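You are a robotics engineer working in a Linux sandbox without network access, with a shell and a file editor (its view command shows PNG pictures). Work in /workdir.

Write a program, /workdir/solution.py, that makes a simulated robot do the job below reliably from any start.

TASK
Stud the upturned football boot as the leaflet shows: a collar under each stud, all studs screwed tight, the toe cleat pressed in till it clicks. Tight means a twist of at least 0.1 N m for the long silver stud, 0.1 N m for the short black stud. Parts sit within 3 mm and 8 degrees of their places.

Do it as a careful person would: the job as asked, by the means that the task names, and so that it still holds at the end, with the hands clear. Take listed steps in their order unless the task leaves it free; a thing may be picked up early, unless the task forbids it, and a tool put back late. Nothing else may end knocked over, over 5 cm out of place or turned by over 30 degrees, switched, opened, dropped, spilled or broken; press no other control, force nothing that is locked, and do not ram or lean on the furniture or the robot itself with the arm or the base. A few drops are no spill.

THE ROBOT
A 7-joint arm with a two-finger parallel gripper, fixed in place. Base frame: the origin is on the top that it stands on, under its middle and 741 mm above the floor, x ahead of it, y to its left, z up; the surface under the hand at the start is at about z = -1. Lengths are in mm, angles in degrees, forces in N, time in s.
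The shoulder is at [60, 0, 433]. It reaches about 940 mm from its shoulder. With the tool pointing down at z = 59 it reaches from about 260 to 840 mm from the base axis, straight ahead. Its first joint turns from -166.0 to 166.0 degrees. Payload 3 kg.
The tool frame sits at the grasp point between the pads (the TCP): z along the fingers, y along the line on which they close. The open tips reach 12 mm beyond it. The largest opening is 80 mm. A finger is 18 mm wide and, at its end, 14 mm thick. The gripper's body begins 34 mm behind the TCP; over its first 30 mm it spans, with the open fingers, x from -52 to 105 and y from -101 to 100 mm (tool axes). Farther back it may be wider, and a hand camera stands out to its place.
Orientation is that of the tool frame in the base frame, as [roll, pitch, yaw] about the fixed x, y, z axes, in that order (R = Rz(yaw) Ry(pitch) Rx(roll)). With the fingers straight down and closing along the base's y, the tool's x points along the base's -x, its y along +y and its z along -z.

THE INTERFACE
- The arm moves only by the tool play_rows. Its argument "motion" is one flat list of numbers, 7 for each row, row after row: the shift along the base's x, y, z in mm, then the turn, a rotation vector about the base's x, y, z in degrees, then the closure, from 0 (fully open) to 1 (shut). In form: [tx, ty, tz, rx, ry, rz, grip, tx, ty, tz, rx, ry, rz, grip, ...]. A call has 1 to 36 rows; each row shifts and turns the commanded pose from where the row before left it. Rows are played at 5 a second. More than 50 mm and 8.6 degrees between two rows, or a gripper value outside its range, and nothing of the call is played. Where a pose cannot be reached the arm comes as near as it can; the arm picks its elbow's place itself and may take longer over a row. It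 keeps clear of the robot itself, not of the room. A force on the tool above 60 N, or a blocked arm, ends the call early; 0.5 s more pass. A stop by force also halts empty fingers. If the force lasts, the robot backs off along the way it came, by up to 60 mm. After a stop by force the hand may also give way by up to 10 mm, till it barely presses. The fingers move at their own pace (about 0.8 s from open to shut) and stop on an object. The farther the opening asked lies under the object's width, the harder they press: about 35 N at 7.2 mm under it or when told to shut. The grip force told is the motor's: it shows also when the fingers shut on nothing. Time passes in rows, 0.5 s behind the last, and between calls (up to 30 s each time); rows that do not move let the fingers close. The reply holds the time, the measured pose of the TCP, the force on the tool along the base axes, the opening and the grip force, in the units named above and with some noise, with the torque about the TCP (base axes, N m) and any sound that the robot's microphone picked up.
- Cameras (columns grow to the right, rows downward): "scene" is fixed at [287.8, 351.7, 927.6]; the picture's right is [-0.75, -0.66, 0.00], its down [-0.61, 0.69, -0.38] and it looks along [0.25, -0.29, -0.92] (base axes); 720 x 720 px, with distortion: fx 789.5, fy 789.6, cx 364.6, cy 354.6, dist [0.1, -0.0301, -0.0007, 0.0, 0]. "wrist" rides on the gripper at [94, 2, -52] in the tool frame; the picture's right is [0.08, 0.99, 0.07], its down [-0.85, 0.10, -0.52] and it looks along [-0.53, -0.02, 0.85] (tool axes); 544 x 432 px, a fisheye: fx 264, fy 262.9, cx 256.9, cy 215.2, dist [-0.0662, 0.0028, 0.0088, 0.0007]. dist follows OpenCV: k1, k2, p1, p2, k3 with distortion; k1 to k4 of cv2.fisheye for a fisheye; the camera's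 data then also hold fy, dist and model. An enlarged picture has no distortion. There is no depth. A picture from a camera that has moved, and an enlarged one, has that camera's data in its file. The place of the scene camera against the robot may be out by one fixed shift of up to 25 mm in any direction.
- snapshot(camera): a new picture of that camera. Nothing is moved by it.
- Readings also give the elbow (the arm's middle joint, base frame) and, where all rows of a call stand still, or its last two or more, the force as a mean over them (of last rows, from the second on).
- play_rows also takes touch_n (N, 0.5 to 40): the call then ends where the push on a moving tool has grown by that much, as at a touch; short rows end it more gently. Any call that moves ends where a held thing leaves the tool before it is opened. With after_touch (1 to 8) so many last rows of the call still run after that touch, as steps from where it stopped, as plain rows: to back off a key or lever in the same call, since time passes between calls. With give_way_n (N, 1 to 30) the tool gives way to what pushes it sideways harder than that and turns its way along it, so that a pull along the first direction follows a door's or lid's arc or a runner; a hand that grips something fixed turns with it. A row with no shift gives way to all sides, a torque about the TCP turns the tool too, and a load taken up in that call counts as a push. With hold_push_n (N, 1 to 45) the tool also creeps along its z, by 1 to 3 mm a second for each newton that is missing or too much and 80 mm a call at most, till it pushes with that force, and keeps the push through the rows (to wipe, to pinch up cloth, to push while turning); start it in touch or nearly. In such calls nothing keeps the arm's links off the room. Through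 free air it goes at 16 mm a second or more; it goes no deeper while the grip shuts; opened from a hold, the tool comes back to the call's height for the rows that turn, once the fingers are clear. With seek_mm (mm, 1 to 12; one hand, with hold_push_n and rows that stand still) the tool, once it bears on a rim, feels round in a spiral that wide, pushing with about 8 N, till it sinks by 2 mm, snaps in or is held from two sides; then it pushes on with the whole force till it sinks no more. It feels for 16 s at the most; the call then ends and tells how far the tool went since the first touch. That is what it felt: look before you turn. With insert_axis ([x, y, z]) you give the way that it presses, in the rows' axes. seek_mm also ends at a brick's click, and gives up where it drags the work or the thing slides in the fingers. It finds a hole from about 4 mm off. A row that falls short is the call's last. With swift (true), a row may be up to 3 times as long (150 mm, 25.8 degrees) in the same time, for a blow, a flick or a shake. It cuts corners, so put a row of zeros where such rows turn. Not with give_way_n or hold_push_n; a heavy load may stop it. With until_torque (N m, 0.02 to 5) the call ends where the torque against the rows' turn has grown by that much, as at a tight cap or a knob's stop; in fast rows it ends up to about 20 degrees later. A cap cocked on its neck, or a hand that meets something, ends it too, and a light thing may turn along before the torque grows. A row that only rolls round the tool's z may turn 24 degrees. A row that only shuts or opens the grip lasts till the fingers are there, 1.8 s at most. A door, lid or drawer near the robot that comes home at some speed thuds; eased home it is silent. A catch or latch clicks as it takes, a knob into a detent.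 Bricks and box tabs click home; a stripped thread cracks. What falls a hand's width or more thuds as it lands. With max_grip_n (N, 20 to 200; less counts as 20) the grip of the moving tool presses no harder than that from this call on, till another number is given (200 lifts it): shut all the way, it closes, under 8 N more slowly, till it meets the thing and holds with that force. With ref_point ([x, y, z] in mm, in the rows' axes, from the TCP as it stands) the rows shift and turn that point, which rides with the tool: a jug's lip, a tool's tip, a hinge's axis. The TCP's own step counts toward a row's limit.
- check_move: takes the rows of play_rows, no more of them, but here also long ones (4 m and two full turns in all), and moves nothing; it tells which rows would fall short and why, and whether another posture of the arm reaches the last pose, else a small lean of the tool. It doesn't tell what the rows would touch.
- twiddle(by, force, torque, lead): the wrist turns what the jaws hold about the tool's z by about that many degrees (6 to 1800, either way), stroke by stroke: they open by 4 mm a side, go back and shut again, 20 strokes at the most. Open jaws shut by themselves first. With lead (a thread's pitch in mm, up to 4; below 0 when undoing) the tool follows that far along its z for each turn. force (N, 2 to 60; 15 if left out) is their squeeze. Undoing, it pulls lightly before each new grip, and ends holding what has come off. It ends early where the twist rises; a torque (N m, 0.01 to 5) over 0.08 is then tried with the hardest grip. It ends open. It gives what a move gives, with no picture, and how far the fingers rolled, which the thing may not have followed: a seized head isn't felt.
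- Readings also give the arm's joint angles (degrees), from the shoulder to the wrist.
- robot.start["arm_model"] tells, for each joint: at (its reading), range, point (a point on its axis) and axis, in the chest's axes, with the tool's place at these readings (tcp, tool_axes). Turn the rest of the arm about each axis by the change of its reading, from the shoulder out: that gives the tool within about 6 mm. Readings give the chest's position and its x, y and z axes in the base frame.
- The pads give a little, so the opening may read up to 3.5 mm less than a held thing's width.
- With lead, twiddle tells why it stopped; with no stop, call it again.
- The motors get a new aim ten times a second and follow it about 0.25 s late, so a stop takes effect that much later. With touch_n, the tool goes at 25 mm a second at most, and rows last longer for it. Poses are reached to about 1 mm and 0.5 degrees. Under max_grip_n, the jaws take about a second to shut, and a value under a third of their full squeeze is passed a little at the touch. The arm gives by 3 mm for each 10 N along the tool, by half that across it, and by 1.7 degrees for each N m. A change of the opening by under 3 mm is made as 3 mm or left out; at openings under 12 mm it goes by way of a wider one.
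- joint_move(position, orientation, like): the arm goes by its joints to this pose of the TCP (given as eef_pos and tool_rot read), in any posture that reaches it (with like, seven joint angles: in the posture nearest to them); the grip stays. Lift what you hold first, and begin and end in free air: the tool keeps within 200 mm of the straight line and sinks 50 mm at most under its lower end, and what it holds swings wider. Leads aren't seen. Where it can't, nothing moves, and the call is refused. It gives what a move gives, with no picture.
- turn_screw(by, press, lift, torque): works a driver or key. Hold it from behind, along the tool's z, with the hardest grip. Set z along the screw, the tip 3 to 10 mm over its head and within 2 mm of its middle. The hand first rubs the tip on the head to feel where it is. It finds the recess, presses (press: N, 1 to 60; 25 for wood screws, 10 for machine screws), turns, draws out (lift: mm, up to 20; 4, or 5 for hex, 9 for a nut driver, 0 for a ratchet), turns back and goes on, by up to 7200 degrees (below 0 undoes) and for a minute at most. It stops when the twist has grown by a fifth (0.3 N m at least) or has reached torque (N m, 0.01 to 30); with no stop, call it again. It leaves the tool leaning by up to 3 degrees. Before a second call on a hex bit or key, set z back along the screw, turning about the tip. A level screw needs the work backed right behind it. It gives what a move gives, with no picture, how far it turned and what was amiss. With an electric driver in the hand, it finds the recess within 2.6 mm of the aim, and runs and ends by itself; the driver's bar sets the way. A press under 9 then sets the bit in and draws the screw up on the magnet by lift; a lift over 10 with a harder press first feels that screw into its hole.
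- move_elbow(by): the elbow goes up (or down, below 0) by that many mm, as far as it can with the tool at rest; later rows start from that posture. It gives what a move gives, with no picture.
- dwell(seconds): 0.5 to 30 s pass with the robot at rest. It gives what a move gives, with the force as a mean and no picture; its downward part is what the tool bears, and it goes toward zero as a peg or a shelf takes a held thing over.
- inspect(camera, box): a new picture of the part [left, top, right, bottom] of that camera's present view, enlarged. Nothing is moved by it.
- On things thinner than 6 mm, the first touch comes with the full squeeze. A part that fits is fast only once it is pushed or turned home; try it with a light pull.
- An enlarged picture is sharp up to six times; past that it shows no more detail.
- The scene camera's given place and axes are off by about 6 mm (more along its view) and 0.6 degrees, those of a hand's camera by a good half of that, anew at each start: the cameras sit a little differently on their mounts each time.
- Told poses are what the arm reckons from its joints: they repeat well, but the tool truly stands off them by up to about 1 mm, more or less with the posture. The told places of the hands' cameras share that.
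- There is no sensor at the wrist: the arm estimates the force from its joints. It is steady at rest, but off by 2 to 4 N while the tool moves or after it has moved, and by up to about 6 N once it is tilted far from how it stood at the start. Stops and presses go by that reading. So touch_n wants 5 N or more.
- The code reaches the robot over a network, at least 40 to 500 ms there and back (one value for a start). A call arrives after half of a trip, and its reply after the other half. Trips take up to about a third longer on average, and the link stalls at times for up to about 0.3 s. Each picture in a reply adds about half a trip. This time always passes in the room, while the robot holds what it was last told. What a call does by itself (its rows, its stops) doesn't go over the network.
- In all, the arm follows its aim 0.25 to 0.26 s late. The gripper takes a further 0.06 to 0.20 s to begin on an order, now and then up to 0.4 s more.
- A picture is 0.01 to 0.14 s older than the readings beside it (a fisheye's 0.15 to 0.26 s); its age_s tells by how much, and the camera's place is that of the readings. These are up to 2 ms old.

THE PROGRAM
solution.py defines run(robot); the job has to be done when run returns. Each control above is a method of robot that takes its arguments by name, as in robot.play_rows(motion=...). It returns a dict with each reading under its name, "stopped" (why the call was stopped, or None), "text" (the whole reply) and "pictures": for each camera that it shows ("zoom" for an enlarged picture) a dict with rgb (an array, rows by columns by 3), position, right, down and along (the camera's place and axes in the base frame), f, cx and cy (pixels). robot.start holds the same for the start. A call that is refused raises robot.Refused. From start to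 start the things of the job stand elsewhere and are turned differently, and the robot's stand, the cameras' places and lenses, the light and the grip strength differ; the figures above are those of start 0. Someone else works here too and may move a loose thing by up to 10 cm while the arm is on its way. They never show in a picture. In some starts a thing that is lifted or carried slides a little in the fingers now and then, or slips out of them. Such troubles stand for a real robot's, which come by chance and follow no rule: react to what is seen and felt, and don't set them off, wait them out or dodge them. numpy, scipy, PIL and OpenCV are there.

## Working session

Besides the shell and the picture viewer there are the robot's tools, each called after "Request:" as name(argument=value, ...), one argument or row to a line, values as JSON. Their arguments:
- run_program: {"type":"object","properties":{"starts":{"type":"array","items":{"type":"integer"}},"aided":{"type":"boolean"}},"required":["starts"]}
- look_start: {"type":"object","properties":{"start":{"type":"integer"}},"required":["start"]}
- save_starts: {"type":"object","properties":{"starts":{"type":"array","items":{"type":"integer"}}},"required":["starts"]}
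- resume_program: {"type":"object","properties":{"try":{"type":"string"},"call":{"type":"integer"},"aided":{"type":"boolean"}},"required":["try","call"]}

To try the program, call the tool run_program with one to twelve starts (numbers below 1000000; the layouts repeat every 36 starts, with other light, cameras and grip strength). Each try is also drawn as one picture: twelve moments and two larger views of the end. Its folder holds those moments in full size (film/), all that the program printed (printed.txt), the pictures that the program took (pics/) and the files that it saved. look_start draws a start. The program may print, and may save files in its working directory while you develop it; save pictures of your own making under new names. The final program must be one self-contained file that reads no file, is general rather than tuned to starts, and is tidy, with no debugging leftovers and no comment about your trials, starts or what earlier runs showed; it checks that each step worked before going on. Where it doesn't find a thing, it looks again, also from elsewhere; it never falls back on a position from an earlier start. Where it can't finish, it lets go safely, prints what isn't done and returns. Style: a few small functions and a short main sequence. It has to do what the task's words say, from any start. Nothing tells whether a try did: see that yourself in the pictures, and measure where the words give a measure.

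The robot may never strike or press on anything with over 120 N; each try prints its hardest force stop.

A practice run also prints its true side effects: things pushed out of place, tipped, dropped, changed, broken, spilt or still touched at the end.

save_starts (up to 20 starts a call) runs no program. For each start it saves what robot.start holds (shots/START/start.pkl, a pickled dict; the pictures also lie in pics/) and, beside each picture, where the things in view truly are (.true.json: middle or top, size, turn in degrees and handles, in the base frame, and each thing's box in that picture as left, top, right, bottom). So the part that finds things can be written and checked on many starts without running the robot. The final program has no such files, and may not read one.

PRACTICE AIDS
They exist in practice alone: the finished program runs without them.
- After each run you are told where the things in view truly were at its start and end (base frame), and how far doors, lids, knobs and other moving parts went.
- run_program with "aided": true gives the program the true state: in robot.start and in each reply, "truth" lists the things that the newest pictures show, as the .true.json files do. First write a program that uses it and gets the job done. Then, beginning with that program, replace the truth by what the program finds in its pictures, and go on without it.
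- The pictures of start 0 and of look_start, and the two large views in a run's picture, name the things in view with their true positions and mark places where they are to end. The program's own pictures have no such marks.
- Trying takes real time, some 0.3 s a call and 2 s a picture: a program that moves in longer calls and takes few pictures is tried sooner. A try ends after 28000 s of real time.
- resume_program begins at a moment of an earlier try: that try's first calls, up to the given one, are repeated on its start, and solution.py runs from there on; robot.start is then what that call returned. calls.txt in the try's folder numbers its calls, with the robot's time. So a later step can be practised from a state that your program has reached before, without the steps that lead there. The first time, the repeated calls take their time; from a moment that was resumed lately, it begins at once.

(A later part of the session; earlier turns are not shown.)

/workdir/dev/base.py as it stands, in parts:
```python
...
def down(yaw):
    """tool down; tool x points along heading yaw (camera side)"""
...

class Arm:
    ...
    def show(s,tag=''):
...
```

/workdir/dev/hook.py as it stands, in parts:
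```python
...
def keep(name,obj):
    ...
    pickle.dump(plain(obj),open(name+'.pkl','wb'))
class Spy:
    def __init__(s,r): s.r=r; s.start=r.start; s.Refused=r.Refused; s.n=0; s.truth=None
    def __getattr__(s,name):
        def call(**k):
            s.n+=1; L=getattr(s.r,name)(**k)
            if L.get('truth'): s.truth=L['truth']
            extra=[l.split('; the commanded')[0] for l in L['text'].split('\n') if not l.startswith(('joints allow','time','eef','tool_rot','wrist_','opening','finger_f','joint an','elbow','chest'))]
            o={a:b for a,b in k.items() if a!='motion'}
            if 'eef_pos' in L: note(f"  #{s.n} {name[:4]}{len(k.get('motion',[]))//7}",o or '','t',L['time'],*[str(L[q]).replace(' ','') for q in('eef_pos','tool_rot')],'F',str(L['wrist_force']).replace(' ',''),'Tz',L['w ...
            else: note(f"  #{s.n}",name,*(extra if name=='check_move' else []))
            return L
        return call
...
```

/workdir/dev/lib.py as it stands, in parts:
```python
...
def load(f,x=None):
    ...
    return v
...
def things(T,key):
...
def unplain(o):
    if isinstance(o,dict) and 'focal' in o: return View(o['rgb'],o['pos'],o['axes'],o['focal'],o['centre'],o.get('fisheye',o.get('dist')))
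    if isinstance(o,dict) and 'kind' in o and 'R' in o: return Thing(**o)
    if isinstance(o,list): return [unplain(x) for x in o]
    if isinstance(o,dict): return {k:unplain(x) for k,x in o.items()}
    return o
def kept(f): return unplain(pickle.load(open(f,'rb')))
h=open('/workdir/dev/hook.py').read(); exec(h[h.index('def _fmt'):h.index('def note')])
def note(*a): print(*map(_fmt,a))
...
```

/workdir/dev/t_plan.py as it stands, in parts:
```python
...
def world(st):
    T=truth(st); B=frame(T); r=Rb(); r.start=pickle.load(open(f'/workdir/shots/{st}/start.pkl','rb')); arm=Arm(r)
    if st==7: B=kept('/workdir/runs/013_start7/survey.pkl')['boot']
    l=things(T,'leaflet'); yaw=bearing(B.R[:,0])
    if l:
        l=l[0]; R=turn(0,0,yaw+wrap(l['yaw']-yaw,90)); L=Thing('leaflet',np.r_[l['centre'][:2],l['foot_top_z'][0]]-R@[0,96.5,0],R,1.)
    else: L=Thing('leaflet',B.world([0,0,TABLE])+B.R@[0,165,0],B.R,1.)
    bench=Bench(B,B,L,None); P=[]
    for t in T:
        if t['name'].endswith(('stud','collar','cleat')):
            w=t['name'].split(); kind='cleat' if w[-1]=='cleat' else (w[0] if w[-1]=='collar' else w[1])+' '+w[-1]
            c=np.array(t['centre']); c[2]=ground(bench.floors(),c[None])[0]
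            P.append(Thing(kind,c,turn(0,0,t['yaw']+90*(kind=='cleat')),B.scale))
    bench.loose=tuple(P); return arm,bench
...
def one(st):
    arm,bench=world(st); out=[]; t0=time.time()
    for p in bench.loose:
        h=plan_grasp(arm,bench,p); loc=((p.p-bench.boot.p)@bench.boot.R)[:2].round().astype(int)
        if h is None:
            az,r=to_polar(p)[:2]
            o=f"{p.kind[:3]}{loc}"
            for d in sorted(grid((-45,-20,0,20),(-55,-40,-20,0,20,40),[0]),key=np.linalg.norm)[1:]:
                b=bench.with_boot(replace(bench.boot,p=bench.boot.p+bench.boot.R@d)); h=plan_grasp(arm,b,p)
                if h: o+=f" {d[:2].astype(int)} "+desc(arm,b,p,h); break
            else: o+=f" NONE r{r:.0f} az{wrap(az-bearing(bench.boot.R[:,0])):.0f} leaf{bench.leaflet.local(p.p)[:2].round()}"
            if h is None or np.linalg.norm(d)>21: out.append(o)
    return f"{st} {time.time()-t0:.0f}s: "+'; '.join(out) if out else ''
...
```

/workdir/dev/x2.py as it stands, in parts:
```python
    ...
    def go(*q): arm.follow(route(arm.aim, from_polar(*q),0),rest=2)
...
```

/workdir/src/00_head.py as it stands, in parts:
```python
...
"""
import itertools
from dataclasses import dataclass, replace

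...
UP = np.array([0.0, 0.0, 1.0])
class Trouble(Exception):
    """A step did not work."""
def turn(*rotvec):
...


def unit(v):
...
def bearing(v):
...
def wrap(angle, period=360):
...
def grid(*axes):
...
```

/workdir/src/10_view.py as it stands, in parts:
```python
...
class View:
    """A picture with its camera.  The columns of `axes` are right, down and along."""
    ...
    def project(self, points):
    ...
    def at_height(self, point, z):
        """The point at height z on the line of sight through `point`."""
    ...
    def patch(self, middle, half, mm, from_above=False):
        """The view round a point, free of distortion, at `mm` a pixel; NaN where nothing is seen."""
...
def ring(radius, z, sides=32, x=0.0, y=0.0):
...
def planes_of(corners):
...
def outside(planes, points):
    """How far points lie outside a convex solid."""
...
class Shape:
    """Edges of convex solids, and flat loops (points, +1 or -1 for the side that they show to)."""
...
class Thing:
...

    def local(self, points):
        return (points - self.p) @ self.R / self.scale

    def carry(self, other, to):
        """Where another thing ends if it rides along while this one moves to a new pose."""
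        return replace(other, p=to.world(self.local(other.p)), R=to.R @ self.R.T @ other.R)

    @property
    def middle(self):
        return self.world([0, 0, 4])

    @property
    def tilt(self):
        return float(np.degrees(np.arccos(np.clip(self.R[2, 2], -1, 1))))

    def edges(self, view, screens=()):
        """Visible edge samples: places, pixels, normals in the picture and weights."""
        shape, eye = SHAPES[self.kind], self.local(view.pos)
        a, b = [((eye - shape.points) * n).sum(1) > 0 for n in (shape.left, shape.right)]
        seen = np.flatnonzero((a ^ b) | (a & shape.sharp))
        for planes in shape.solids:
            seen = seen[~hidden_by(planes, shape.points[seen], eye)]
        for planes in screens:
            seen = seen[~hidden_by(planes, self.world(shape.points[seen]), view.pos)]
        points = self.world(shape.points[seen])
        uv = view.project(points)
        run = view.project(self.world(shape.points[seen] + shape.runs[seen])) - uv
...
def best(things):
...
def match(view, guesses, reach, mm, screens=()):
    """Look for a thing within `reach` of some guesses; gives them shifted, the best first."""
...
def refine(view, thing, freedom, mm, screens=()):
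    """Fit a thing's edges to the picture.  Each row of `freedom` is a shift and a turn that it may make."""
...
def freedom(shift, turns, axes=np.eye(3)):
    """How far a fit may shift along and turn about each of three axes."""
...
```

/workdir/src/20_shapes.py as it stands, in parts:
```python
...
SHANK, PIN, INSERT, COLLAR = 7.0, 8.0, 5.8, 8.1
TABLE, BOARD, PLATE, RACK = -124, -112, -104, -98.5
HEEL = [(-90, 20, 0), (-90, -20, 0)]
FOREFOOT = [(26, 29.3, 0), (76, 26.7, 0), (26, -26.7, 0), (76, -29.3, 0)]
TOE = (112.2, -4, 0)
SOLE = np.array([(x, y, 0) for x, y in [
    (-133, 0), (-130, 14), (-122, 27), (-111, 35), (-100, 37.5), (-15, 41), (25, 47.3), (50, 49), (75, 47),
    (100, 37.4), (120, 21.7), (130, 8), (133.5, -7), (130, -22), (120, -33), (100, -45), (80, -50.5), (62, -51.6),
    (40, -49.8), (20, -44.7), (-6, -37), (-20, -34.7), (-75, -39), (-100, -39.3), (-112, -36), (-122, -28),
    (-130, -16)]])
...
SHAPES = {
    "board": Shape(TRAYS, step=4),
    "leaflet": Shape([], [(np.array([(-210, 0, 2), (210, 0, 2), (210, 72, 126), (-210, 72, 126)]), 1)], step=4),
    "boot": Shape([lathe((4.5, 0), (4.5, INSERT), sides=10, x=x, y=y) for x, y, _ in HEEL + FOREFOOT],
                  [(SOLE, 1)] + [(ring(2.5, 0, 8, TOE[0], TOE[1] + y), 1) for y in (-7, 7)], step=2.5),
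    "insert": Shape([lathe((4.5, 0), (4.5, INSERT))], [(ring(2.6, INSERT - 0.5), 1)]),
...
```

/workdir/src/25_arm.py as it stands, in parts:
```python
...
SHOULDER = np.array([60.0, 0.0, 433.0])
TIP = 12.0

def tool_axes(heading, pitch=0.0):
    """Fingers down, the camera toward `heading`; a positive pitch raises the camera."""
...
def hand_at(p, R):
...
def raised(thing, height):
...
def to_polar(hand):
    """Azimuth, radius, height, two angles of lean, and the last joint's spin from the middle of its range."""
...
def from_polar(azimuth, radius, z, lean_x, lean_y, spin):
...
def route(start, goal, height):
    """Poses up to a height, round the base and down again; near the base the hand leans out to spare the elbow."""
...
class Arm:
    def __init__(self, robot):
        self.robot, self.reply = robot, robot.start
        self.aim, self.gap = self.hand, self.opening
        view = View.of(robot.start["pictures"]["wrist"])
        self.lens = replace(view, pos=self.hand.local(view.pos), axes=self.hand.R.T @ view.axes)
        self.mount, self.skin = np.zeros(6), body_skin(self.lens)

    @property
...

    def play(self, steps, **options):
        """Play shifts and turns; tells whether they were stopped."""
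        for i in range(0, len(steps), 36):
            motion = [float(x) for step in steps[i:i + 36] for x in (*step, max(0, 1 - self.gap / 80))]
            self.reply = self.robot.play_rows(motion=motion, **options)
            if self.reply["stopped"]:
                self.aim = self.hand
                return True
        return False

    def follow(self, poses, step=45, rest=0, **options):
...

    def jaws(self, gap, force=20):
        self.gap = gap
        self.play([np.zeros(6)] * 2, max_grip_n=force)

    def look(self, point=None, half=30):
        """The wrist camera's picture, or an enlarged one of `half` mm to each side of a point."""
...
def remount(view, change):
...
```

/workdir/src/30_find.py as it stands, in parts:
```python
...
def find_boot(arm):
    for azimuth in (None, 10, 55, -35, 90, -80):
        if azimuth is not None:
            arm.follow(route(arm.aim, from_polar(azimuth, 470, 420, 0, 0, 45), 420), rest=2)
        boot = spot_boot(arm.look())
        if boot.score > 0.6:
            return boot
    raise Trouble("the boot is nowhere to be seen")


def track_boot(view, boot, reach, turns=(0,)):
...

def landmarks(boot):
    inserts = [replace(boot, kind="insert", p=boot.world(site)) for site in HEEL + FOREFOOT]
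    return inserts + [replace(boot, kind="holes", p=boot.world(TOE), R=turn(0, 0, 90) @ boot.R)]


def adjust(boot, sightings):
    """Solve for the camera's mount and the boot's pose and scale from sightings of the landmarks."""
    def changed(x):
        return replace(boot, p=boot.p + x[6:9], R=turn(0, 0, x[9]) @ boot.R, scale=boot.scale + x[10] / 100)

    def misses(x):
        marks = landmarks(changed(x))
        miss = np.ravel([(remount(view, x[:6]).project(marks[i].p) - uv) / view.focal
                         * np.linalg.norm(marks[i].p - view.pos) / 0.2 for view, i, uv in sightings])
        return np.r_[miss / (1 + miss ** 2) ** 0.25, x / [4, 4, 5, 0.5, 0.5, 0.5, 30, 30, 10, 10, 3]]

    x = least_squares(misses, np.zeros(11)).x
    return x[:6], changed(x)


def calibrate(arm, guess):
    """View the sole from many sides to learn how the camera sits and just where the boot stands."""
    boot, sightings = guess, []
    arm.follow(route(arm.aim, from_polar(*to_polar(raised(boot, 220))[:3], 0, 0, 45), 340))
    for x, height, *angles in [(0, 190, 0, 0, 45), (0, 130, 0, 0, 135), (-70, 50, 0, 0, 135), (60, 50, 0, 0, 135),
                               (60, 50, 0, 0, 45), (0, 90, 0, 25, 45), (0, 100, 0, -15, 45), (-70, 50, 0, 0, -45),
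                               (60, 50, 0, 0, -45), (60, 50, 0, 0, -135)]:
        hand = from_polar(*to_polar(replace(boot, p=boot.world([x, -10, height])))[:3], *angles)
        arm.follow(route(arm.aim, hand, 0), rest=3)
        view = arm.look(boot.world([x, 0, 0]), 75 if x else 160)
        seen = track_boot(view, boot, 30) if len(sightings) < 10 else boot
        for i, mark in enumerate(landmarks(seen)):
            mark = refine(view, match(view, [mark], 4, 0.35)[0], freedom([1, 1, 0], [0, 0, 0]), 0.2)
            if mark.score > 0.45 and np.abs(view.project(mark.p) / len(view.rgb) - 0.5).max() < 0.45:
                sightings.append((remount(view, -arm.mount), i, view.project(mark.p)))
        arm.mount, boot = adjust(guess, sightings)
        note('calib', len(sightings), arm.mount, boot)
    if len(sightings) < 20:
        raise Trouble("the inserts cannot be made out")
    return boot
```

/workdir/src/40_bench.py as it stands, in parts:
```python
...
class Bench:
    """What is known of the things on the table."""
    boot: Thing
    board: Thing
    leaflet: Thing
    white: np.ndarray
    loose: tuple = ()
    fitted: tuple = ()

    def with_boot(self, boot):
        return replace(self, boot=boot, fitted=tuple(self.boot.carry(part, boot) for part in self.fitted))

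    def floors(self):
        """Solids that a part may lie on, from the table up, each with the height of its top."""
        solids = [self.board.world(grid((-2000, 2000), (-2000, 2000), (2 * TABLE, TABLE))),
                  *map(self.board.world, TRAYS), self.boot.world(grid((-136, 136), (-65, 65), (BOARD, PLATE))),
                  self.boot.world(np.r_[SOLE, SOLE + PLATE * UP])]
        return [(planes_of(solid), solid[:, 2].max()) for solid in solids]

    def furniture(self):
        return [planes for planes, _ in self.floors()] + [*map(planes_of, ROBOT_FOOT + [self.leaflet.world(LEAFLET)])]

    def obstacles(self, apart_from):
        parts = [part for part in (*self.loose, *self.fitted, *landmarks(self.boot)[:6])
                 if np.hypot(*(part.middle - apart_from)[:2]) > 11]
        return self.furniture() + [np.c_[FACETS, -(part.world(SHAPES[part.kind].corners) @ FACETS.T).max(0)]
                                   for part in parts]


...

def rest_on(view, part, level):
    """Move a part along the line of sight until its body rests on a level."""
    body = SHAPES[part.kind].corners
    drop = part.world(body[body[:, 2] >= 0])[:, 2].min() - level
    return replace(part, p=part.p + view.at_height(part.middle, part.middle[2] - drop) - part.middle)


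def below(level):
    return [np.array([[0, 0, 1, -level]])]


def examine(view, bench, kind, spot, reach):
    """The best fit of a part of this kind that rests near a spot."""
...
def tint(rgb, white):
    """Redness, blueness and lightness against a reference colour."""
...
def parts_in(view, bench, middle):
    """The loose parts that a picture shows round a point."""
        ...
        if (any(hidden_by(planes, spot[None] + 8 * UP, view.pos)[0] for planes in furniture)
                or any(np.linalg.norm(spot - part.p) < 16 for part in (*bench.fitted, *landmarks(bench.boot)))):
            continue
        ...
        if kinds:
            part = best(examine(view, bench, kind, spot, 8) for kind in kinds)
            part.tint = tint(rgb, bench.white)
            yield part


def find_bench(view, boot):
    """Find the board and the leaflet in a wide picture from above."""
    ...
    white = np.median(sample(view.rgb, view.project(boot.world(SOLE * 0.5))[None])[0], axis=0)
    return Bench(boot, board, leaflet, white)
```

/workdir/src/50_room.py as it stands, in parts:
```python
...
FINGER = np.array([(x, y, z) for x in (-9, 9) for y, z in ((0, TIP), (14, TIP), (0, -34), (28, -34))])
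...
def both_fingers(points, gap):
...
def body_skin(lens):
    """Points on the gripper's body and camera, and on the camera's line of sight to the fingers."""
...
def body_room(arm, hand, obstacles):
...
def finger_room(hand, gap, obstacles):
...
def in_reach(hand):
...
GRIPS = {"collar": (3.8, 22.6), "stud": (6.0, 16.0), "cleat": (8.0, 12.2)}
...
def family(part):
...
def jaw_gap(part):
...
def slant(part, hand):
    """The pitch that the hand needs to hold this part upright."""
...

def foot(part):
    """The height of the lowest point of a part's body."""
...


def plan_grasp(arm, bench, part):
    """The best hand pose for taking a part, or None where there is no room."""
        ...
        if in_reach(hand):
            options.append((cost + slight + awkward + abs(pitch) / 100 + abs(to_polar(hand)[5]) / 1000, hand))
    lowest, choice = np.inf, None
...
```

```bash
cd /workdir && python3 - <<'E'
s=open('src/25_arm.py').read()
s=s.replace('''        self.mount, self.skin = np.zeros(6), body_skin(self.lens)
''','''        self.mount, self.skin, self.load = np.zeros(6), body_skin(self.lens), None
''')
s=s.replace('''    def play(self, steps''','''    @property
    def held(self):
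        return replace(self.load, p=self.hand.world(self.load.p), R=self.hand.R @ self.load.R)

    def holds(self, part):
        self.load = replace(part, p=self.hand.local(part.p), R=self.hand.R.T @ part.R)

    def bringing(self, point, R):
        """The hand, with axes R, that brings the held part to a point."""
        return hand_at(point - R @ self.load.p, R)

    def play(self, steps''')
s=s.replace('''    def jaws(self''','''    def go(self, goal, height, **descent):
        poses = route(self.aim, goal, height)
        summit = max(range(len(poses)), key=lambda i: (round(poses[i].p[2]), i))
        if self.follow(poses[:summit]) or self.square_elbow() or self.follow(poses[summit:], rest=2, **descent):
            raise Trouble("something is in the hand's way")

    def square_elbow(self):
        """Undo the slow twist that the shoulder joints take on against each other."""
        joints = list(self.reply["joint angles"])
        if abs(joints[2]) > 35 and self.aim.tilt > 140:
            self.follow([raised(self.aim, max(0, 250 - self.aim.p[2]))])
            joints[0:5:2] = to_polar(self.aim)[0], 0, 0
            with contextlib.suppress(self.robot.Refused):
                self.reply = self.robot.joint_move(
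                    position=self.aim.p.tolist(), like=[float(q) for q in joints],
                    orientation=Rotation.from_matrix(self.aim.R).as_euler("xyz", True).tolist())

    def touch_down(self, hand, step=2):
        return self.follow([hand], step=step, touch_n=6)

    def lift(self, height):
        self.follow([raised(self.aim, height)], step=12, rest=2)

    def jaws(self''')
open('src/25_arm.py','w').write(s)

s=open('src/00_head.py').read()
s=s.replace("import itertools\n","import contextlib\nimport itertools\n")
open('src/00_head.py','w').write(s)

s=open('src/10_view.py').read()
a=s.index("    def carry("); b=s.index("    @property\n    def middle")
s=s[:a]+s[b:]
open('src/10_view.py','w').write(s)

s=open('src/20_shapes.py').read()
s+='''SHAPES["mouth"] = Shape([], [(ring(2.6, INSERT - 0.5), 1)])
STEPS = [(kind, site) for kind, sites in [("blue collar", HEEL), ("silver stud", HEEL), ("orange collar", FOREFOOT),
                                          ("black stud", FOREFOOT), ("cleat", [TOE])] for site in sites]


def seat(boot, kind, site):
    """A thing in its place on the boot."""
    return Thing(kind, boot.world(site + COLLAR * ("stud" in kind) * UP), turn(0, 0, 90) @ boot.R, boot.scale)


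def landmarks(boot):
    return [seat(boot, "insert", site) for site in HEEL + FOREFOOT] + [seat(boot, "holes", TOE)]
'''
s=s.replace("TOE = (112.2, -4, 0)","TOE, WAIST = (112.2, -4, 0), (-30, -8, 0)")
open('src/20_shapes.py','w').write(s)

s=open('src/30_find.py').read()
a=s.index("def landmarks"); b=s.index("def adjust")
s=s[:a]+s[b:]
s=s.replace("arm.follow(route(arm.aim, from_polar(azimuth, 470, 420, 0, 0, 45), 420), rest=2)","arm.go(from_polar(azimuth, 470, 420, 0, 0, 45), 420)")
s=s.replace("boot.score > 0.6:","boot.score > 0.52:")
s=s.replace("def adjust(boot, sightings):","def adjust(boot, sightings, height_doubt):").replace("30, 30, 10, 10, 3]]","30, 30, height_doubt, 10, 3]]")
a=s.index("def calibrate")
s=s[:a]+'''def above(point, lean=0, spin=45):
    return from_polar(bearing(point - SHOULDER), np.hypot(*(point - SHOULDER)[:2]), point[2], 0, lean, spin)


def feel_sole(arm, boot):
    arm.gap = 16
    arm.go(above(boot.world(WAIST) + 25 * UP), boot.p[2] + 50)
    if not arm.touch_down(raised(arm.aim, -25)):
        raise Trouble("the sole is not where it seemed to be")
    return arm.hand.p[2] - TIP


def calibrate(arm, guess):
    """View the sole from many sides and touch it, to learn how the camera sits and just where the boot stands."""
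    boot, sightings = guess, []
    for x, height, lean, spin in [(0, 190, 0, 45), (0, 130, 0, -45), (60, 50, 0, -135), (60, 50, 0, -45),
                                  (-70, 50, 0, -45), (0, 90, 25, 45), (0, 100, -15, 45), (-70, 50, 0, 135),
                                  (60, 50, 0, 135), (60, 50, 0, 45)]:
        arm.go(above(boot.world([x, -10, height]), lean, spin), 0 if sightings else 340)
        view = arm.look(boot.world([x, 0, 0]), 75 if x else 160)
        for i, mark in enumerate(landmarks(boot if x else track_boot(view, boot, 30))):
            mark = refine(view, match(view, [mark], 6, 0.35)[0], freedom([1, 1, 0], [0, 0, 0]), 0.2)
            if mark.score > 0.45 and np.abs(view.project(mark.p) / len(view.rgb) - 0.5).max() < 0.45:
                sightings.append((remount(view, -arm.mount), i, view.project(mark.p)))
        arm.mount, boot = adjust(guess, sightings, 10)
    note('calib', len(sightings), arm.mount, boot)
    if len(sightings) < 20:
        raise Trouble("the inserts cannot be made out")
    arm.mount, boot = adjust(raised(boot, feel_sole(arm, boot) - boot.p[2]), sightings, 0.02)
    note('calib', len(sightings), arm.mount, boot)
    return boot
'''
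open('src/30_find.py','w').write(s)

s=open('src/40_bench.py').read()
a=s.index("    fitted: tuple = ()"); b=s.index("    def floors")
s=s[:a]+'''    done: int = 0

    def on_boot(self):
        return landmarks(self.boot)[:6] + [seat(self.boot, *step) for step in STEPS[:self.done]]

    def forget(self, point):
        self.loose = [part for part in self.loose if np.linalg.norm(part.middle - point) > 12]

    def enter(self, part):
        self.forget(part.middle)
        self.loose.append(part)

'''+s[b:]
s=s.replace('''        parts = [part for part in (*self.loose, *self.fitted, *landmarks(self.boot)[:6])
                 if np.hypot''','''        parts = [part for part in (*self.loose, *self.on_boot()) if np.hypot''')
a=s.index("def rest_on"); b=s.index("def below")
s=s[:a]+'''def foot(part, whole=False):
    """The height of a part's lowest point; shank and pins count only for the whole."""
    corners = SHAPES[part.kind].corners
    return part.world(corners[whole | (corners[:, 2] >= 0)])[:, 2].min()


def rest_on(view, part, level, whole=False):
    """Move a part along the line of sight until it rests on a level."""
    middle = view.at_height(part.middle, part.middle[2] + level - foot(part, whole))
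    return replace(part, p=part.p + middle - part.middle)


'''+s[b:]
s=s.replace("for part in (*bench.fitted, *landmarks(bench.boot)))","for part in bench.on_boot())")
s=s.replace('''            part = best(examine(view, bench, kind, spot, 8) for kind in kinds)
            part.tint = tint(rgb, bench.white)
            yield part
''','''            yield best(examine(view, bench, kind, spot, 8) for kind in kinds)
''')
s+='''

def lookout(point, spin=45):
    """A pose from which the camera looks steeply down on a point."""
    radius = np.hypot(*(point - SHOULDER)[:2])
    lean = np.interp(radius, [550, 720], [25, 0]) * (spin == 45)
    return from_polar(bearing(point - SHOULDER), np.clip(radius + 2 * lean, 330, 780), 330, 0, lean, spin)


def survey(arm, bench, spin=45):
    """Look over the table, first where the parts are laid out, until all that are still needed are seen."""
    needed = collections.Counter(kind for kind, _ in STEPS[bench.done:])
    seen = []
    for i, (x, y) in enumerate([(30, 130), (210, 0), (-230, 100), (-280, -40), (0, -140), (300, -180), (330, 170),
                                (-480, 150), (-480, -180), (-150, -330), (150, -330), (480, 0)]):
        spot = bench.board.world([x, y, BOARD])
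        arm.go(lookout(spot, spin), 330)
        seen += [part for part in parts_in(arm.look(spot, 175), bench, spot) if part.score > 0.5]
        bench.loose = []
        for part in sorted(seen, key=lambda part: part.score):
            bench.enter(part)
        if i >= 3 and not needed - collections.Counter(part.kind for part in bench.loose):
            break
    note('survey', *(f"{p.kind} {p.score:.2f} t{p.tilt:.0f} {p.middle.round()};" for p in bench.loose)); keep('bench%d' % arm.robot.n, dict(bench.__dict__, mount=arm.mount))
'''
open('src/40_bench.py','w').write(s)
s=open('src/00_head.py').read()
s=s.replace("import contextlib\n","import collections\nimport contextlib\n")
open('src/00_head.py','w').write(s)

s=open('src/50_room.py').read()
a=s.index("def foot"); b=s.index("def plan_grasp")
s=s[:a]+'''def angle_between(a, b):
    return np.degrees(Rotation.from_matrix(a.R.T @ b.R).magnitude())


def reluctance(arm, hand):
    """A cost for turning the hand, and for poses like those that have failed."""
    failures = sum(np.linalg.norm(hand.p - other.p) < 15 and angle_between(hand, other) < 25 for other in arm.failed)
    return np.interp(angle_between(hand, arm.aim), [4, 8, 180], [0, 0.3, 0.45]) + 1.5 * failures


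'''+s[b:]
s=s.replace("abs(to_polar(hand)[5]) / 1000, hand","reluctance(arm, hand), hand")
open('src/50_room.py','w').write(s)
s=open('src/25_arm.py').read()
s=s.replace("self.mount, self.skin, self.load = np.zeros(6), body_skin(self.lens), None","self.mount, self.skin = np.zeros(6), body_skin(self.lens)\n        self.load, self.failed = None, []")
open('src/25_arm.py','w').write(s)
E
cat > src/60_fetch.py <<'E'


# ---------------------------------------------------------------- fetching a part

def travel(arm, bench, goal):
    """Go to a pose by the lowest clear route; where room is scarce, feel the way down."""
    furniture = bench.furniture()
    for height in range(195, 400, 30):
        if all(body_room(arm, hand, furniture) > 20 for hand in route(arm.aim, goal, height) if hand.p[2] > height - 1):
            break
    arm.go(goal, height, **({"touch_n": 9} if body_room(arm, goal, furniture) < 10 else {}))


def check_boot(arm, bench):
    """See that the boot stands where it did, or else find it anew."""
    seen = track_boot(arm.look(), bench.boot, 25, (-4, 0, 4))
    note('check_boot', seen, bench.boot.local(seen.p))
    if seen.score < 0.35 or np.abs(seen.world(SOLE) - bench.boot.world(SOLE)).max() > 4:
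        relocate_boot(arm, bench)


def relocate_boot(arm, bench):
    for height, spin, reach in (130, 45, 40), (220, -45, 120), (220, 135, 160):
        travel(arm, bench, above(bench.boot.p + height * UP, 0, spin))
        seen = track_boot(arm.look(), bench.boot, reach, range(-reach // 3, reach // 3, 3))
        note('relocate', seen, bench.boot.local(seen.p))
        if seen.score > 0.5:
            bench.boot = track_boot(arm.look(seen.p, 160), seen, 10)
            return
    raise Trouble("the boot is nowhere to be seen")


def slide_boot(arm, bench, goal):
    """Slide the boot's stand to a place, pushing the edge of the sole with both fingers."""
    for x, y, facing in (0, 43.5, 97), (0, -42.4, -100), (125, 0, 13), (-125.5, 0, 180):
        edge = bench.boot.world([x, y, 0])
        way = unit(bench.boot.p - edge)
        far = (goal - bench.boot.p) @ way
        if far > 7:
            hands = [hand_at(edge - 22 * way, tool_axes(bearing(bench.boot.R[:, 0]) + facing + side)) for side in (0, 180)]
            hand = max(hands, key=lambda hand: (in_reach(hand), body_room(arm, hand, bench.furniture())))
            arm.gap = 44
            travel(arm, bench, raised(hand, 50))
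            if arm.touch_down(hand, 5):
                raise Trouble("the fingers do not get down beside the sole")
            arm.follow([replace(hand, p=hand.p + (far + 13) * way)], step=5, touch_n=25)
            arm.follow([replace(arm.aim, p=arm.aim.p - 8 * way)])
            bench.boot = replace(bench.boot, p=bench.boot.p + far * way)
            relocate_boot(arm, bench)


def make_room(arm, bench, part):
    """Slide the boot a little way aside on its board so that the hand gets at a part."""
    places = bench.home + grid((-40, -20, 0, 15), (-55, -42, -28, 0, 25, 42), [0]) @ bench.board.R.T
    for place in sorted(places, key=lambda place: np.abs(bench.boot.local(place)) @ [2, 1, 0]):
        moved = replace(bench, boot=replace(bench.boot, p=place))
        free = all(outside(moved.floors()[4][0], other.p) > 14 for other in bench.loose)
        if free and np.abs(bench.boot.local(place)).max() > 8 and plan_grasp(arm, moved, part):
            note('make_room', bench.boot.local(place))
            return slide_boot(arm, bench, place)
    bench.forget(part.middle)
    raise Trouble(f"there is no room to take the {part.kind}")


def approach(arm, bench, part):
    """Come over a part and look at it closely; gives the part as seen and the hand that takes it."""
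    looked = False
    for _ in range(6):
        hand = plan_grasp(arm, bench, part)
        if hand is None:
            make_room(arm, bench, part)
        elif looked and angle_between(hand, arm.aim) < 12 and np.linalg.norm(raised(hand, HOVER).p - arm.aim.p) < 8:
            return part, hand
        else:
            note('plan', part, 'heading', wrap(bearing(hand.R[:, 1]) + 90 - bearing(bench.boot.R[:, 0])), 'slant', slant(part, hand), 'room', body_room(arm, hand, bench.obstacles(part.middle)))
            arm.gap = jaw_gap(part)
            with arm.attempt(hand):
                travel(arm, bench, raised(hand, HOVER))
                bench.forget(part.middle)
                part, looked = examine(arm.look(part.middle, 45), bench, part.kind, part.middle, 12), True
                note('seen', part)
                if part.score < 0.45:
                    raise Trouble(f"the {part.kind} is not where it was")
            bench.enter(part)
    raise Trouble(f"no way to the {part.kind} is found")


def check_hold(arm):
    if not -5 < arm.opening - GRIPS[family(arm.load)][1] * arm.load.scale < 2:
        raise Trouble(f"the {arm.load.kind} is not held properly")


def take(arm, bench, part):
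    part, hand = approach(arm, bench, part)
    with arm.attempt(hand):
        arm.follow([raised(hand, 20)])
        arm.touch_down(raised(hand, 3), 5) or arm.touch_down(raised(hand, -3), 1.5)
        note('take', arm.hand.p - hand.p)
        if arm.hand.p[2] > hand.p[2] + 2.5:
            raise Trouble(f"the fingers do not get down round the {part.kind}")
        arm.follow([raised(hand, arm.hand.p[2] + 0.8 - hand.p[2])])
        arm.jaws(0, 35 if part.kind == "cleat" else 20)
        arm.holds(part)
        bench.forget(part.middle)
        check_hold(arm)
        arm.lift(HOVER)
        check_hold(arm)


def choose(arm, bench, kind):
    """The part of a kind to take next: one that is well seen and that the hand gets at, if there is one."""
    for spin in (None, 45, 135, -45):
        if spin:
            survey(arm, bench, spin)
        parts = sorted((part for part in bench.loose if part.kind == kind), key=lambda part: -part.score)
        if parts:
            return next((part for part in parts if plan_grasp(arm, bench, part)), parts[0])
    raise Trouble(f"no {kind} is to be seen")
E
cat > src/70_fit.py <<'E'


# ---------------------------------------------------------------- fitting a part

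def hand_screens(arm):
    return [planes_of(arm.hand.world(finger)) for finger in both_fingers(FINGER, arm.opening)]


def plan_placing(arm, bench, place):
    """The heading at which to put the held part in its place."""
    pitch, obstacles = slant(arm.held, arm.hand), bench.obstacles(place.p)

    def cost(heading):
        hands = [arm.bringing(place.p, tool_axes(heading - swing, pitch))
                 for swing in (0, START_TURN / 2, START_TURN)[:3 if family(place) == "stud" else 1]]
        tight = sum(not in_reach(hand) or body_room(arm, hand, obstacles) < 5
                    or finger_room(raised(hand, 2), jaw_gap(place), obstacles) < 0.5 for hand in hands)
        return 10 * tight + reluctance(arm, hands[0])

    return min(bearing(place.R[:, 0]) + np.arange(0, 360, 180 if place.kind == "cleat" else 20), key=cost)


def gauge(arm, bench, R):
    """Touch the held part down on the sole, and see there just how it sits in the fingers."""
    travel(arm, bench, arm.bringing(bench.boot.world(WAIST) + 70 * UP, R))
    check_hold(arm)
    check_boot(arm, bench)
    spot = bench.boot.world(WAIST)
    arm.go(arm.bringing(spot + 18 * UP, R), 0)
    if not arm.touch_down(arm.bringing(spot - 6 * UP, R)):
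        raise Trouble("the sole is not felt")
    arm.follow([], rest=2)
    view, part, screens = arm.look(arm.held.middle, 25), arm.held, hand_screens(arm)
    yaws = range(0, 60, 10) if family(part) == "stud" else [0]
    guesses = [rest_on(view, replace(part, R=turn(*lean * R[:, 1]) @ part.R @ turn(0, 0, yaw)), spot[2], True)
               for lean, yaw in grid(range(-24, 25, 6), yaws)]
    loose = freedom([2, 2, 0], [0.5, 5, 4], tool_axes(bearing(R[:, 0])))
    fits = [refine(view, fit, loose, 0.15, screens) for fit in match(view, guesses, 5, 0.3, screens)[:5]]
    part = rest_on(view, refine(view, rest_on(view, best(fits), spot[2], True), loose, 0.1, screens), spot[2], True)
    note('gauge', part, 'in hand', arm.hand.local(part.p), 'was', arm.load.p, 'slant', slant(part, arm.hand), slant(arm.held, arm.hand)); show(arm, 'held', view, [part], screens)
    if part.score < 0.4:
        raise Trouble(f"the {part.kind} cannot be made out in the fingers")
    arm.holds(part)


def sight(arm, bench, place, R):
    """Hover over a place and find its exact middle."""
    hover = arm.bringing(place.p * [1, 1, 0] + (bench.boot.p[2] + 24) * UP, R)
    arm.follow([raised(arm.aim, 40), raised(hover, 20), raised(hover, 20), hover], step=25, rest=3)
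    kind = {"collar": "insert", "stud": "blue collar", "cleat": "holes"}[family(place)]
    mark = replace(raised(place, bench.boot.p[2] - place.p[2]), kind=kind)
    view = arm.look(mark.middle, 25)
    screens = hand_screens(arm) + [planes_of(arm.held.world(SHAPES[place.kind].corners))]
    seen = refine(view, match(view, [mark], 7, 0.3, screens)[0], freedom([1, 1, 0], [0, 0, 0]), 0.12, screens)
    note('sight', seen, (seen.p - mark.p) @ R); show(arm, 'site', view, [seen], screens)
    if seen.score < 0.4:
        relocate_boot(arm, bench)
        raise Trouble(f"the place for the {place.kind} cannot be made out")
    bench.boot = replace(bench.boot, p=bench.boot.p + seen.p - mark.p)
    return seen.p


def home_in(arm, hand):
    """Ease down to a pose until the readings agree with it; the joints stick a little."""
    arm.follow([raised(hand, 3)], step=8)
    for height in (2, 1, 0, 1, 0, 1, 0):
        arm.aim = replace(arm.aim, p=arm.aim.p + 0.5 * (arm.hand.p - arm.aim.p))
        arm.follow([raised(hand, height)])
        if height < 2 and np.hypot(*(arm.hand.p - hand.p)[:2]) < 0.3:
            break


def offer(arm, bench, place):
    """Lower the held part until it has entered its place."""
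    heading = plan_placing(arm, bench, place)
    rim, sink = {"collar": (INSERT, 3), "stud": (INSERT + SHANK, 0.7), "cleat": (PIN, 1)}[family(place)]
    with arm.attempt(arm.bringing(place.p, tool_axes(heading, slant(arm.held, arm.hand)))):
        looking = tool_axes(heading, max(0, slant(arm.held, arm.hand)))
        gauge(arm, bench, looking)
        middle = sight(arm, bench, seat(bench.boot, *STEPS[bench.done]), looking)
        R = tool_axes(heading, slant(arm.held, arm.hand))
        for offset in (0, 0.8, -0.8):
            spot = middle + turn(0, 0, heading) @ [offset, 0, 0]
            home_in(arm, arm.bringing(spot + (rim * place.scale + 1.2) * UP, R))
            check_hold(arm)
            before = (arm.held.p - middle) @ turn(0, 0, heading)
            arm.touch_down(arm.bringing(spot - 2 * UP, R), 1.2)
            note('offer', place.kind, offset, 'before', before, 'after', (arm.held.p - middle) @ turn(0, 0, heading), 'sunk', rim * place.scale - (arm.held.p - middle)[2])
            if arm.held.p[2] - middle[2] < rim * place.scale - sink:
                return
        raise Trouble(f"the {place.kind} does not go in")


def let_go(arm):
    """Open the jaws and draw back; gives the part as it was left."""
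    part, arm.load = arm.held, None
    arm.jaws(jaw_gap(part))
    arm.lift(HOVER)
    arm.aim = arm.hand
    return part


def height_over(arm, place):
    """How far a part stands above its place, by a close look."""
    view = arm.look(place.middle, 30)
    guesses = [replace(place, R=turn(0, 0, yaw) @ place.R) for yaw in range(0, 60 if family(place) == "stud" else 1, 10)]
    screens = hand_screens(arm) + below(place.p[2])
    part = best(refine(view, fit, freedom([1, 1, 0], [0, 0, 4]), 0.12, screens) for fit in match(view, guesses, 8, 0.3, screens)[:3])
    sight_line = part.middle - view.pos
    back = (place.middle - view.pos)[:2] @ sight_line[:2] / (sight_line[:2] @ sight_line[:2])
    miss = view.pos + back * sight_line - place.middle
    note('height_over', part, miss); show(arm, 'done', view, [part], screens)
    if part.score < 0.4 or np.hypot(*miss[:2]) > 2.5:
        raise Trouble(f"the {place.kind} is not in its place")
    return miss[2]


def screw_in(arm, bench, place):
    arm.play([[0, 0, 0, 0, 0, -7.5]] * (START_TURN * 2 // 15), hold_push_n=4, insert_axis=[0, 0, -1],
             ref_point=(arm.held.p - arm.hand.p).tolist())
    let_go(arm)
    height_over(arm, place)


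def press_in(arm, bench, place):
    arm.follow([], rest=4, hold_push_n=20, seek_mm=3, insert_axis=[0, 0, -1])
    note('pressed', arm.held.p - place.p)
    let_go(arm)
    height_over(arm, place)


def fit_part(arm, bench, kind, site):
    if arm.load is None:
        take(arm, bench, choose(arm, bench, kind))
    offer(arm, bench, seat(bench.boot, kind, site))
    place = seat(bench.boot, kind, site)
    if "stud" in kind:
        screw_in(arm, bench, place)
    elif kind == "cleat":
        press_in(arm, bench, place)
    else:
        let_go(arm)
        height_over(arm, place)
E
cat > dev/x3.py <<'E'


def run(robot):
    arm = Arm(robot)
    boot = calibrate(arm, find_boot(arm))
    arm.go(lookout(boot.world([30, 130, BOARD])), 330)
    bench = find_bench(arm.look(), boot); note(bench.board, bench.leaflet)
    for kind, site in STEPS:
        for attempt in range(3):
            try:
                note('=====', kind, site, attempt); fit_part(arm, bench, kind, site); break
            except Trouble as e:
                note('TROUBLE', e)
                if arm.load is not None and 'held properly' in str(e): let_go(arm)
        else:
            if arm.load is not None: return
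        bench.done += 1
E
python3 - <<'E'
s=open('src/25_arm.py').read()
s=s.replace('''    def play(self, steps''','''    @contextlib.contextmanager
    def attempt(self, hand):
        """Remember a pose as one to avoid if what is done there fails."""
        try:
            yield
        except Trouble:
            self.failed.append(hand)
            raise

    def play(self, steps''').replace("TIP = 12.0","TIP, HOVER, START_TURN = 12.0, 30.0, 90")
open('src/25_arm.py','w').write(s)
s=open('src/40_bench.py').read()
s=s.replace("    white: np.ndarray\n","    white: np.ndarray\n    home: np.ndarray\n").replace("Bench(boot, board, leaflet, white)","Bench(boot, board, leaflet, white, boot.p)")
open('src/40_bench.py','w').write(s)
s=open('dev/hook.py').read()
s=s.replace("class Spy:",'''def show(arm,tag,view,things,screens=(),half=18,px=240):
    p=view.patch(things[0].middle,half,2*half/px); im=(255*(np.nan_to_num(p.rgb)/255)**(1/1.5)).astype('u1')[:px,:px,::-1].copy()
    for t in things:
        for u in t.edges(p,screens)[1]: cv2.circle(im,tuple(int(a) for a in (u*4).round()),3,(0,255,0),-1,cv2.LINE_AA,2)
    cv2.imwrite(f'f{arm.robot.n:04d}_{tag}.png',im); keep(f'f{arm.robot.n:04d}_{tag}',dict(view=replace(view,rgb=cv2.imencode('.jpg',view.rgb,[1,97])[1]),things=things,screens=list(screens),hand=arm.hand,load=arm.load))
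class Spy:''').replace("'wrist_','opening'","'mean force','wrist_','opening'")
open('dev/hook.py','w').write(s)
s=open('dev/lib.py').read()
s=s.replace("View(o['rgb'],","View(o['rgb'] if o['rgb'].ndim==3 else cv2.imdecode(o['rgb'],1),")
open('dev/lib.py','w').write(s)
E
sed -i 's/bench=Bench(B,B,L,None)/bench=Bench(B,B,L,None,B.p)/; s/bench.with_boot(replace(bench.boot,p=bench.boot.p+bench.boot.R@d))/replace(bench,boot=replace(bench.boot,p=bench.boot.p+bench.boot.R@d))/' dev/t_plan.py
./mk.sh dev/x3.py
```

```text
1142 solution.py
```

Request:
run_program(
  starts=[0,8,24,29],
)

```text
start 0: the program ran to its end; ended at 621 s after 225 calls; force stops 0; side effects: stud tip is still touched; picture: runs/015_start0/film.png
truly, at the start (base frame, mm): blue stud collar middle [757.0, 194.0, 14.0], turned 177.0 degrees; blue stud collar middle [691.0, 240.0, 14.0], turned 78.0 degrees; orange stud collar middle [676.0, 78.0, 3.0], turned 18.0 degrees; orange stud collar middle [710.0, 191.0, 14.0], turned -79.0 degrees; orange stud collar middle [740.0, 348.0, 3.0], turned -144.0 degrees; orange stud collar middle [633.0, 64.0, 14.0], turned -32.0 degrees; long silver stud middle [356.0, -55.0, 28.0], turned -57.0 degrees; long silver stud middle [388.0, -85.0, 28.0], turned -166.0 degrees; short black stud middle [386.0, -24.0, 26.0], turned -116.0 degrees; short black stud middle [417.0, -53.0, 26.0], turned -133.0 degrees; short black stud middle [325.0, -25.0, 26.0], turned 106.0 degrees; short black stud middle [355.0, 6.0, 26.0], turned 47.0 degrees; white toe cleat middle [583.0, 299.0, 24.0], turned 47.0 degrees; football boot stand middle [505.0, 102.0, 66.0], turned -133.0 degrees; studding board middle [505.0, 102.0, 11.0], turned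 -133.0 degrees; studding leaflet middle [691.0, -96.0, 132.0], turned -133.0 degrees
truly, at the end (base frame, mm): blue stud collar middle [757.0, 194.0, 14.0], turned 177.0 degrees; blue stud collar middle [577.0, 150.0, 119.0], turned 59.0 degrees; orange stud collar middle [676.0, 78.0, 3.0], turned 18.0 degrees; orange stud collar middle [710.0, 191.0, 14.0], turned -79.0 degrees; orange stud collar middle [740.0, 348.0, 3.0], turned -144.0 degrees; orange stud collar middle [633.0, 64.0, 14.0], turned -32.0 degrees; long silver stud middle [508.0, 105.0, 236.0], turned 74.0 degrees; long silver stud middle [577.0, 150.0, 130.0], turned 115.0 degrees; short black stud middle [386.0, -24.0, 26.0], turned -116.0 degrees; short black stud middle [417.0, -53.0, 26.0], turned -134.0 degrees; short black stud middle [325.0, -25.0, 26.0], turned 106.0 degrees; short black stud middle [355.0, 6.0, 26.0], turned 47.0 degrees; white toe cleat middle [583.0, 299.0, 24.0], turned 46.0 degrees; football boot stand middle [506.0, 102.0, 66.0], turned -134.0 degrees; studding board middle [505.0, 102.0, 11.0], turned -134.0 degrees; studding leaflet middle [691.0, -96.0, 132.0], turned -133.0 degrees

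start 8: the program ran to its end; ended at 529 s after 207 calls; force stops 0; side effects: stud tip is still touched; picture: runs/015_start8/film.png
truly, at the start (base frame, mm): blue stud collar middle [728.0, 121.0, 14.0], turned 25.0 degrees; blue stud collar middle [757.0, 145.0, 14.0], turned -81.0 degrees; orange stud collar middle [697.0, 143.0, 14.0], turned 35.0 degrees; orange stud collar middle [693.0, 195.0, 14.0], turned 69.0 degrees; orange stud collar middle [722.0, 280.0, 2.0], turned -31.0 degrees; orange stud collar middle [613.0, 233.0, 14.0], turned 61.0 degrees; long silver stud middle [359.0, -131.0, 28.0], turned -155.0 degrees; long silver stud middle [328.0, -99.0, 28.0], turned -168.0 degrees; short black stud middle [361.0, -67.0, 26.0], turned 92.0 degrees; short black stud middle [392.0, -100.0, 26.0], turned -148.0 degrees; short black stud middle [297.0, -66.0, 26.0], turned -179.0 degrees; short black stud middle [330.0, -35.0, 26.0], turned 163.0 degrees; white toe cleat middle [580.0, 259.0, 24.0], turned 44.0 degrees; studding leaflet middle [623.0, -193.0, 131.0], turned -134.0 degrees; orange buffing cloth middle [269.0, -330.0, 13.0], its own corners [[248.0, -280.0, -1.0], [166.0, -271.0, 10.0], [362.0, -381.0, -1.0], [382.0, -302.0, -1.0]], 30% lying open; football boot stand middle [490.0, 58.0, 67.0], turned -136.0 degrees
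truly, at the end (base frame, mm): blue stud collar middle [575.0, 130.0, 126.0], turned 16.0 degrees; blue stud collar middle [757.0, 145.0, 14.0], turned -81.0 degrees; orange stud collar middle [697.0, 143.0, 14.0], turned 35.0 degrees; orange stud collar middle [694.0, 195.0, 14.0], turned 69.0 degrees; orange stud collar middle [722.0, 280.0, 2.0], turned -31.0 degrees; orange stud collar middle [613.0, 233.0, 14.0], turned 61.0 degrees; long silver stud middle [500.0, 68.0, 236.0], turned 129.0 degrees; long silver stud middle [328.0, -99.0, 28.0], turned -168.0 degrees; short black stud middle [361.0, -67.0, 26.0], turned 92.0 degrees; short black stud middle [392.0, -100.0, 26.0], turned -148.0 degrees; short black stud middle [297.0, -66.0, 26.0], turned -179.0 degrees; short black stud middle [330.0, -35.0, 26.0], turned 163.0 degrees; white toe cleat middle [581.0, 259.0, 24.0], turned 44.0 degrees; football boot stand middle [501.0, 70.0, 67.0], turned -132.0 degrees; studding board middle [491.0, 58.0, 11.0], turned -136.0 degrees; studding leaflet middle [623.0, -193.0, 131.0], turned -134.0 degrees

start 24: the program ran to its end; ended at 452 s after 205 calls; force stops 0; side effects: stud tip is still touched; picture: runs/015_start24/film.png
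truly, at the start (base frame, mm): blue stud collar middle [786.0, 208.0, 13.0], turned -179.0 degrees; blue stud collar middle [698.0, 96.0, 13.0], turned -87.0 degrees; orange stud collar middle [780.0, 148.0, 2.0], turned 151.0 degrees; orange stud collar middle [711.0, 228.0, 13.0], turned -74.0 degrees; orange stud collar middle [703.0, 314.0, 13.0], turned 54.0 degrees; orange stud collar middle [735.0, 202.0, 13.0], turned 28.0 degrees; long silver stud middle [383.0, 32.0, 26.0], turned 55.0 degrees; long silver stud middle [440.0, -32.0, 26.0], turned -102.0 degrees; short black stud middle [412.0, 0.0, 25.0], turned 160.0 degrees; short black stud middle [408.0, -60.0, 25.0], turned 15.0 degrees; short black stud middle [351.0, 4.0, 25.0], turned -138.0 degrees; short black stud middle [380.0, -28.0, 25.0], turned -63.0 degrees; white toe cleat middle [633.0, 303.0, 23.0], turned 40.0 degrees; football boot stand middle [540.0, 115.0, 64.0], turned -138.0 degrees; studding board middle [540.0, 115.0, 10.0], turned -138.0 degrees
truly, at the end (base frame, mm): blue stud collar middle [614.0, 159.0, 117.0], turned -177.0 degrees; blue stud collar middle [698.0, 97.0, 13.0], turned -87.0 degrees; orange stud collar middle [780.0, 148.0, 2.0], turned 151.0 degrees; orange stud collar middle [711.0, 228.0, 13.0], turned -74.0 degrees; orange stud collar middle [703.0, 314.0, 13.0], turned 54.0 degrees; orange stud collar middle [735.0, 202.0, 13.0], turned 28.0 degrees; long silver stud middle [614.0, 159.0, 130.0], turned 113.0 degrees; short black stud middle [412.0, 0.0, 25.0], turned 160.0 degrees; short black stud middle [408.0, -60.0, 25.0], turned 15.0 degrees; short black stud middle [351.0, 4.0, 25.0], turned -138.0 degrees; short black stud middle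 [380.0, -28.0, 25.0], turned -63.0 degrees; white toe cleat middle [633.0, 303.0, 23.0], turned 40.0 degrees; football boot stand middle [539.0, 117.0, 64.0], turned -138.0 degrees; studding board middle [540.0, 115.0, 10.0], turned -138.0 degrees; studding leaflet middle [651.0, -152.0, 131.0], turned -138.0 degrees; blue work t-shirt middle [982.0, 344.0, 42.0], its own corners (two of the hem, then the upper outer ends) [[913.0, 409.0, 2.0], [1003.0, 349.0, 0.0], [832.0, 319.0, 10.0], [981.0, 435.0, -1.0]], the middle of its top edge [1031.0, 241.0, 2.0], 12% lying open

start 29: the program ran to its end; ended at 1397 s after 510 calls; force stops 0; side effects: stud tip is still touched; picture: runs/015_start29/film.png
truly, at the start (base frame, mm): blue stud collar middle [472.0, -430.0, 16.0], turned -57.0 degrees; blue stud collar middle [546.0, -371.0, 16.0], turned 142.0 degrees; orange stud collar middle [575.0, -438.0, 16.0], turned 118.0 degrees; orange stud collar middle [610.0, -390.0, 16.0], turned 134.0 degrees; orange stud collar middle [651.0, -300.0, 16.0], turned 73.0 degrees; orange stud collar middle [522.0, -413.0, 16.0], turned -43.0 degrees; long silver stud middle [160.0, -341.0, 31.0], turned -84.0 degrees; long silver stud middle [111.0, -337.0, 31.0], turned -114.0 degrees; short black stud middle [116.0, -288.0, 29.0], turned 158.0 degrees; short black stud middle [164.0, -292.0, 29.0], turned 175.0 degrees; short black stud middle [119.0, -239.0, 29.0], turned 94.0 degrees; short black stud middle [169.0, -243.0, 29.0], turned 134.0 degrees; white toe cleat middle [593.0, -237.0, 28.0], turned -5.0 degrees; football boot stand middle [367.0, -308.0, 75.0], turned 175.0 degrees; studding board middle [362.0, -309.0, 13.0],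 turned 175.0 degrees; studding leaflet middle [372.0, -569.0, 132.0], turned 174.0 degrees
truly, at the end (base frame, mm): blue stud collar middle [460.0, -326.0, 136.0], turned -59.0 degrees; blue stud collar middle [458.0, -369.0, 136.0], turned 138.0 degrees; orange stud collar middle [281.0, -367.0, 136.0], turned 119.0 degrees; orange stud collar middle [334.0, -373.0, 136.0], turned 130.0 degrees; orange stud collar middle [283.0, -308.0, 136.0], turned -101.0 degrees; orange stud collar middle [336.0, -313.0, 136.0], turned -55.0 degrees; long silver stud middle [159.0, -383.0, 31.0], turned -81.0 degrees; long silver stud middle [109.0, -381.0, 31.0], turned -112.0 degrees; short black stud middle [112.0, -331.0, 29.0], turned 160.0 degrees; short black stud middle [160.0, -333.0, 29.0], turned 177.0 degrees; short black stud middle [283.0, -308.0, 149.0], turned 107.0 degrees; short black stud middle [163.0, -284.0, 29.0], turned 137.0 degrees; white toe cleat middle [586.0, -259.0, 28.0], turned -3.0 degrees; football boot stand middle [363.0, -343.0, 75.0], turned 177.0 degrees; studding board middle [359.0, -341.0, 13.0], turned 178.0 degrees; studding leaflet middle [373.0, -581.0, 132.0], turned 177.0 degrees
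```

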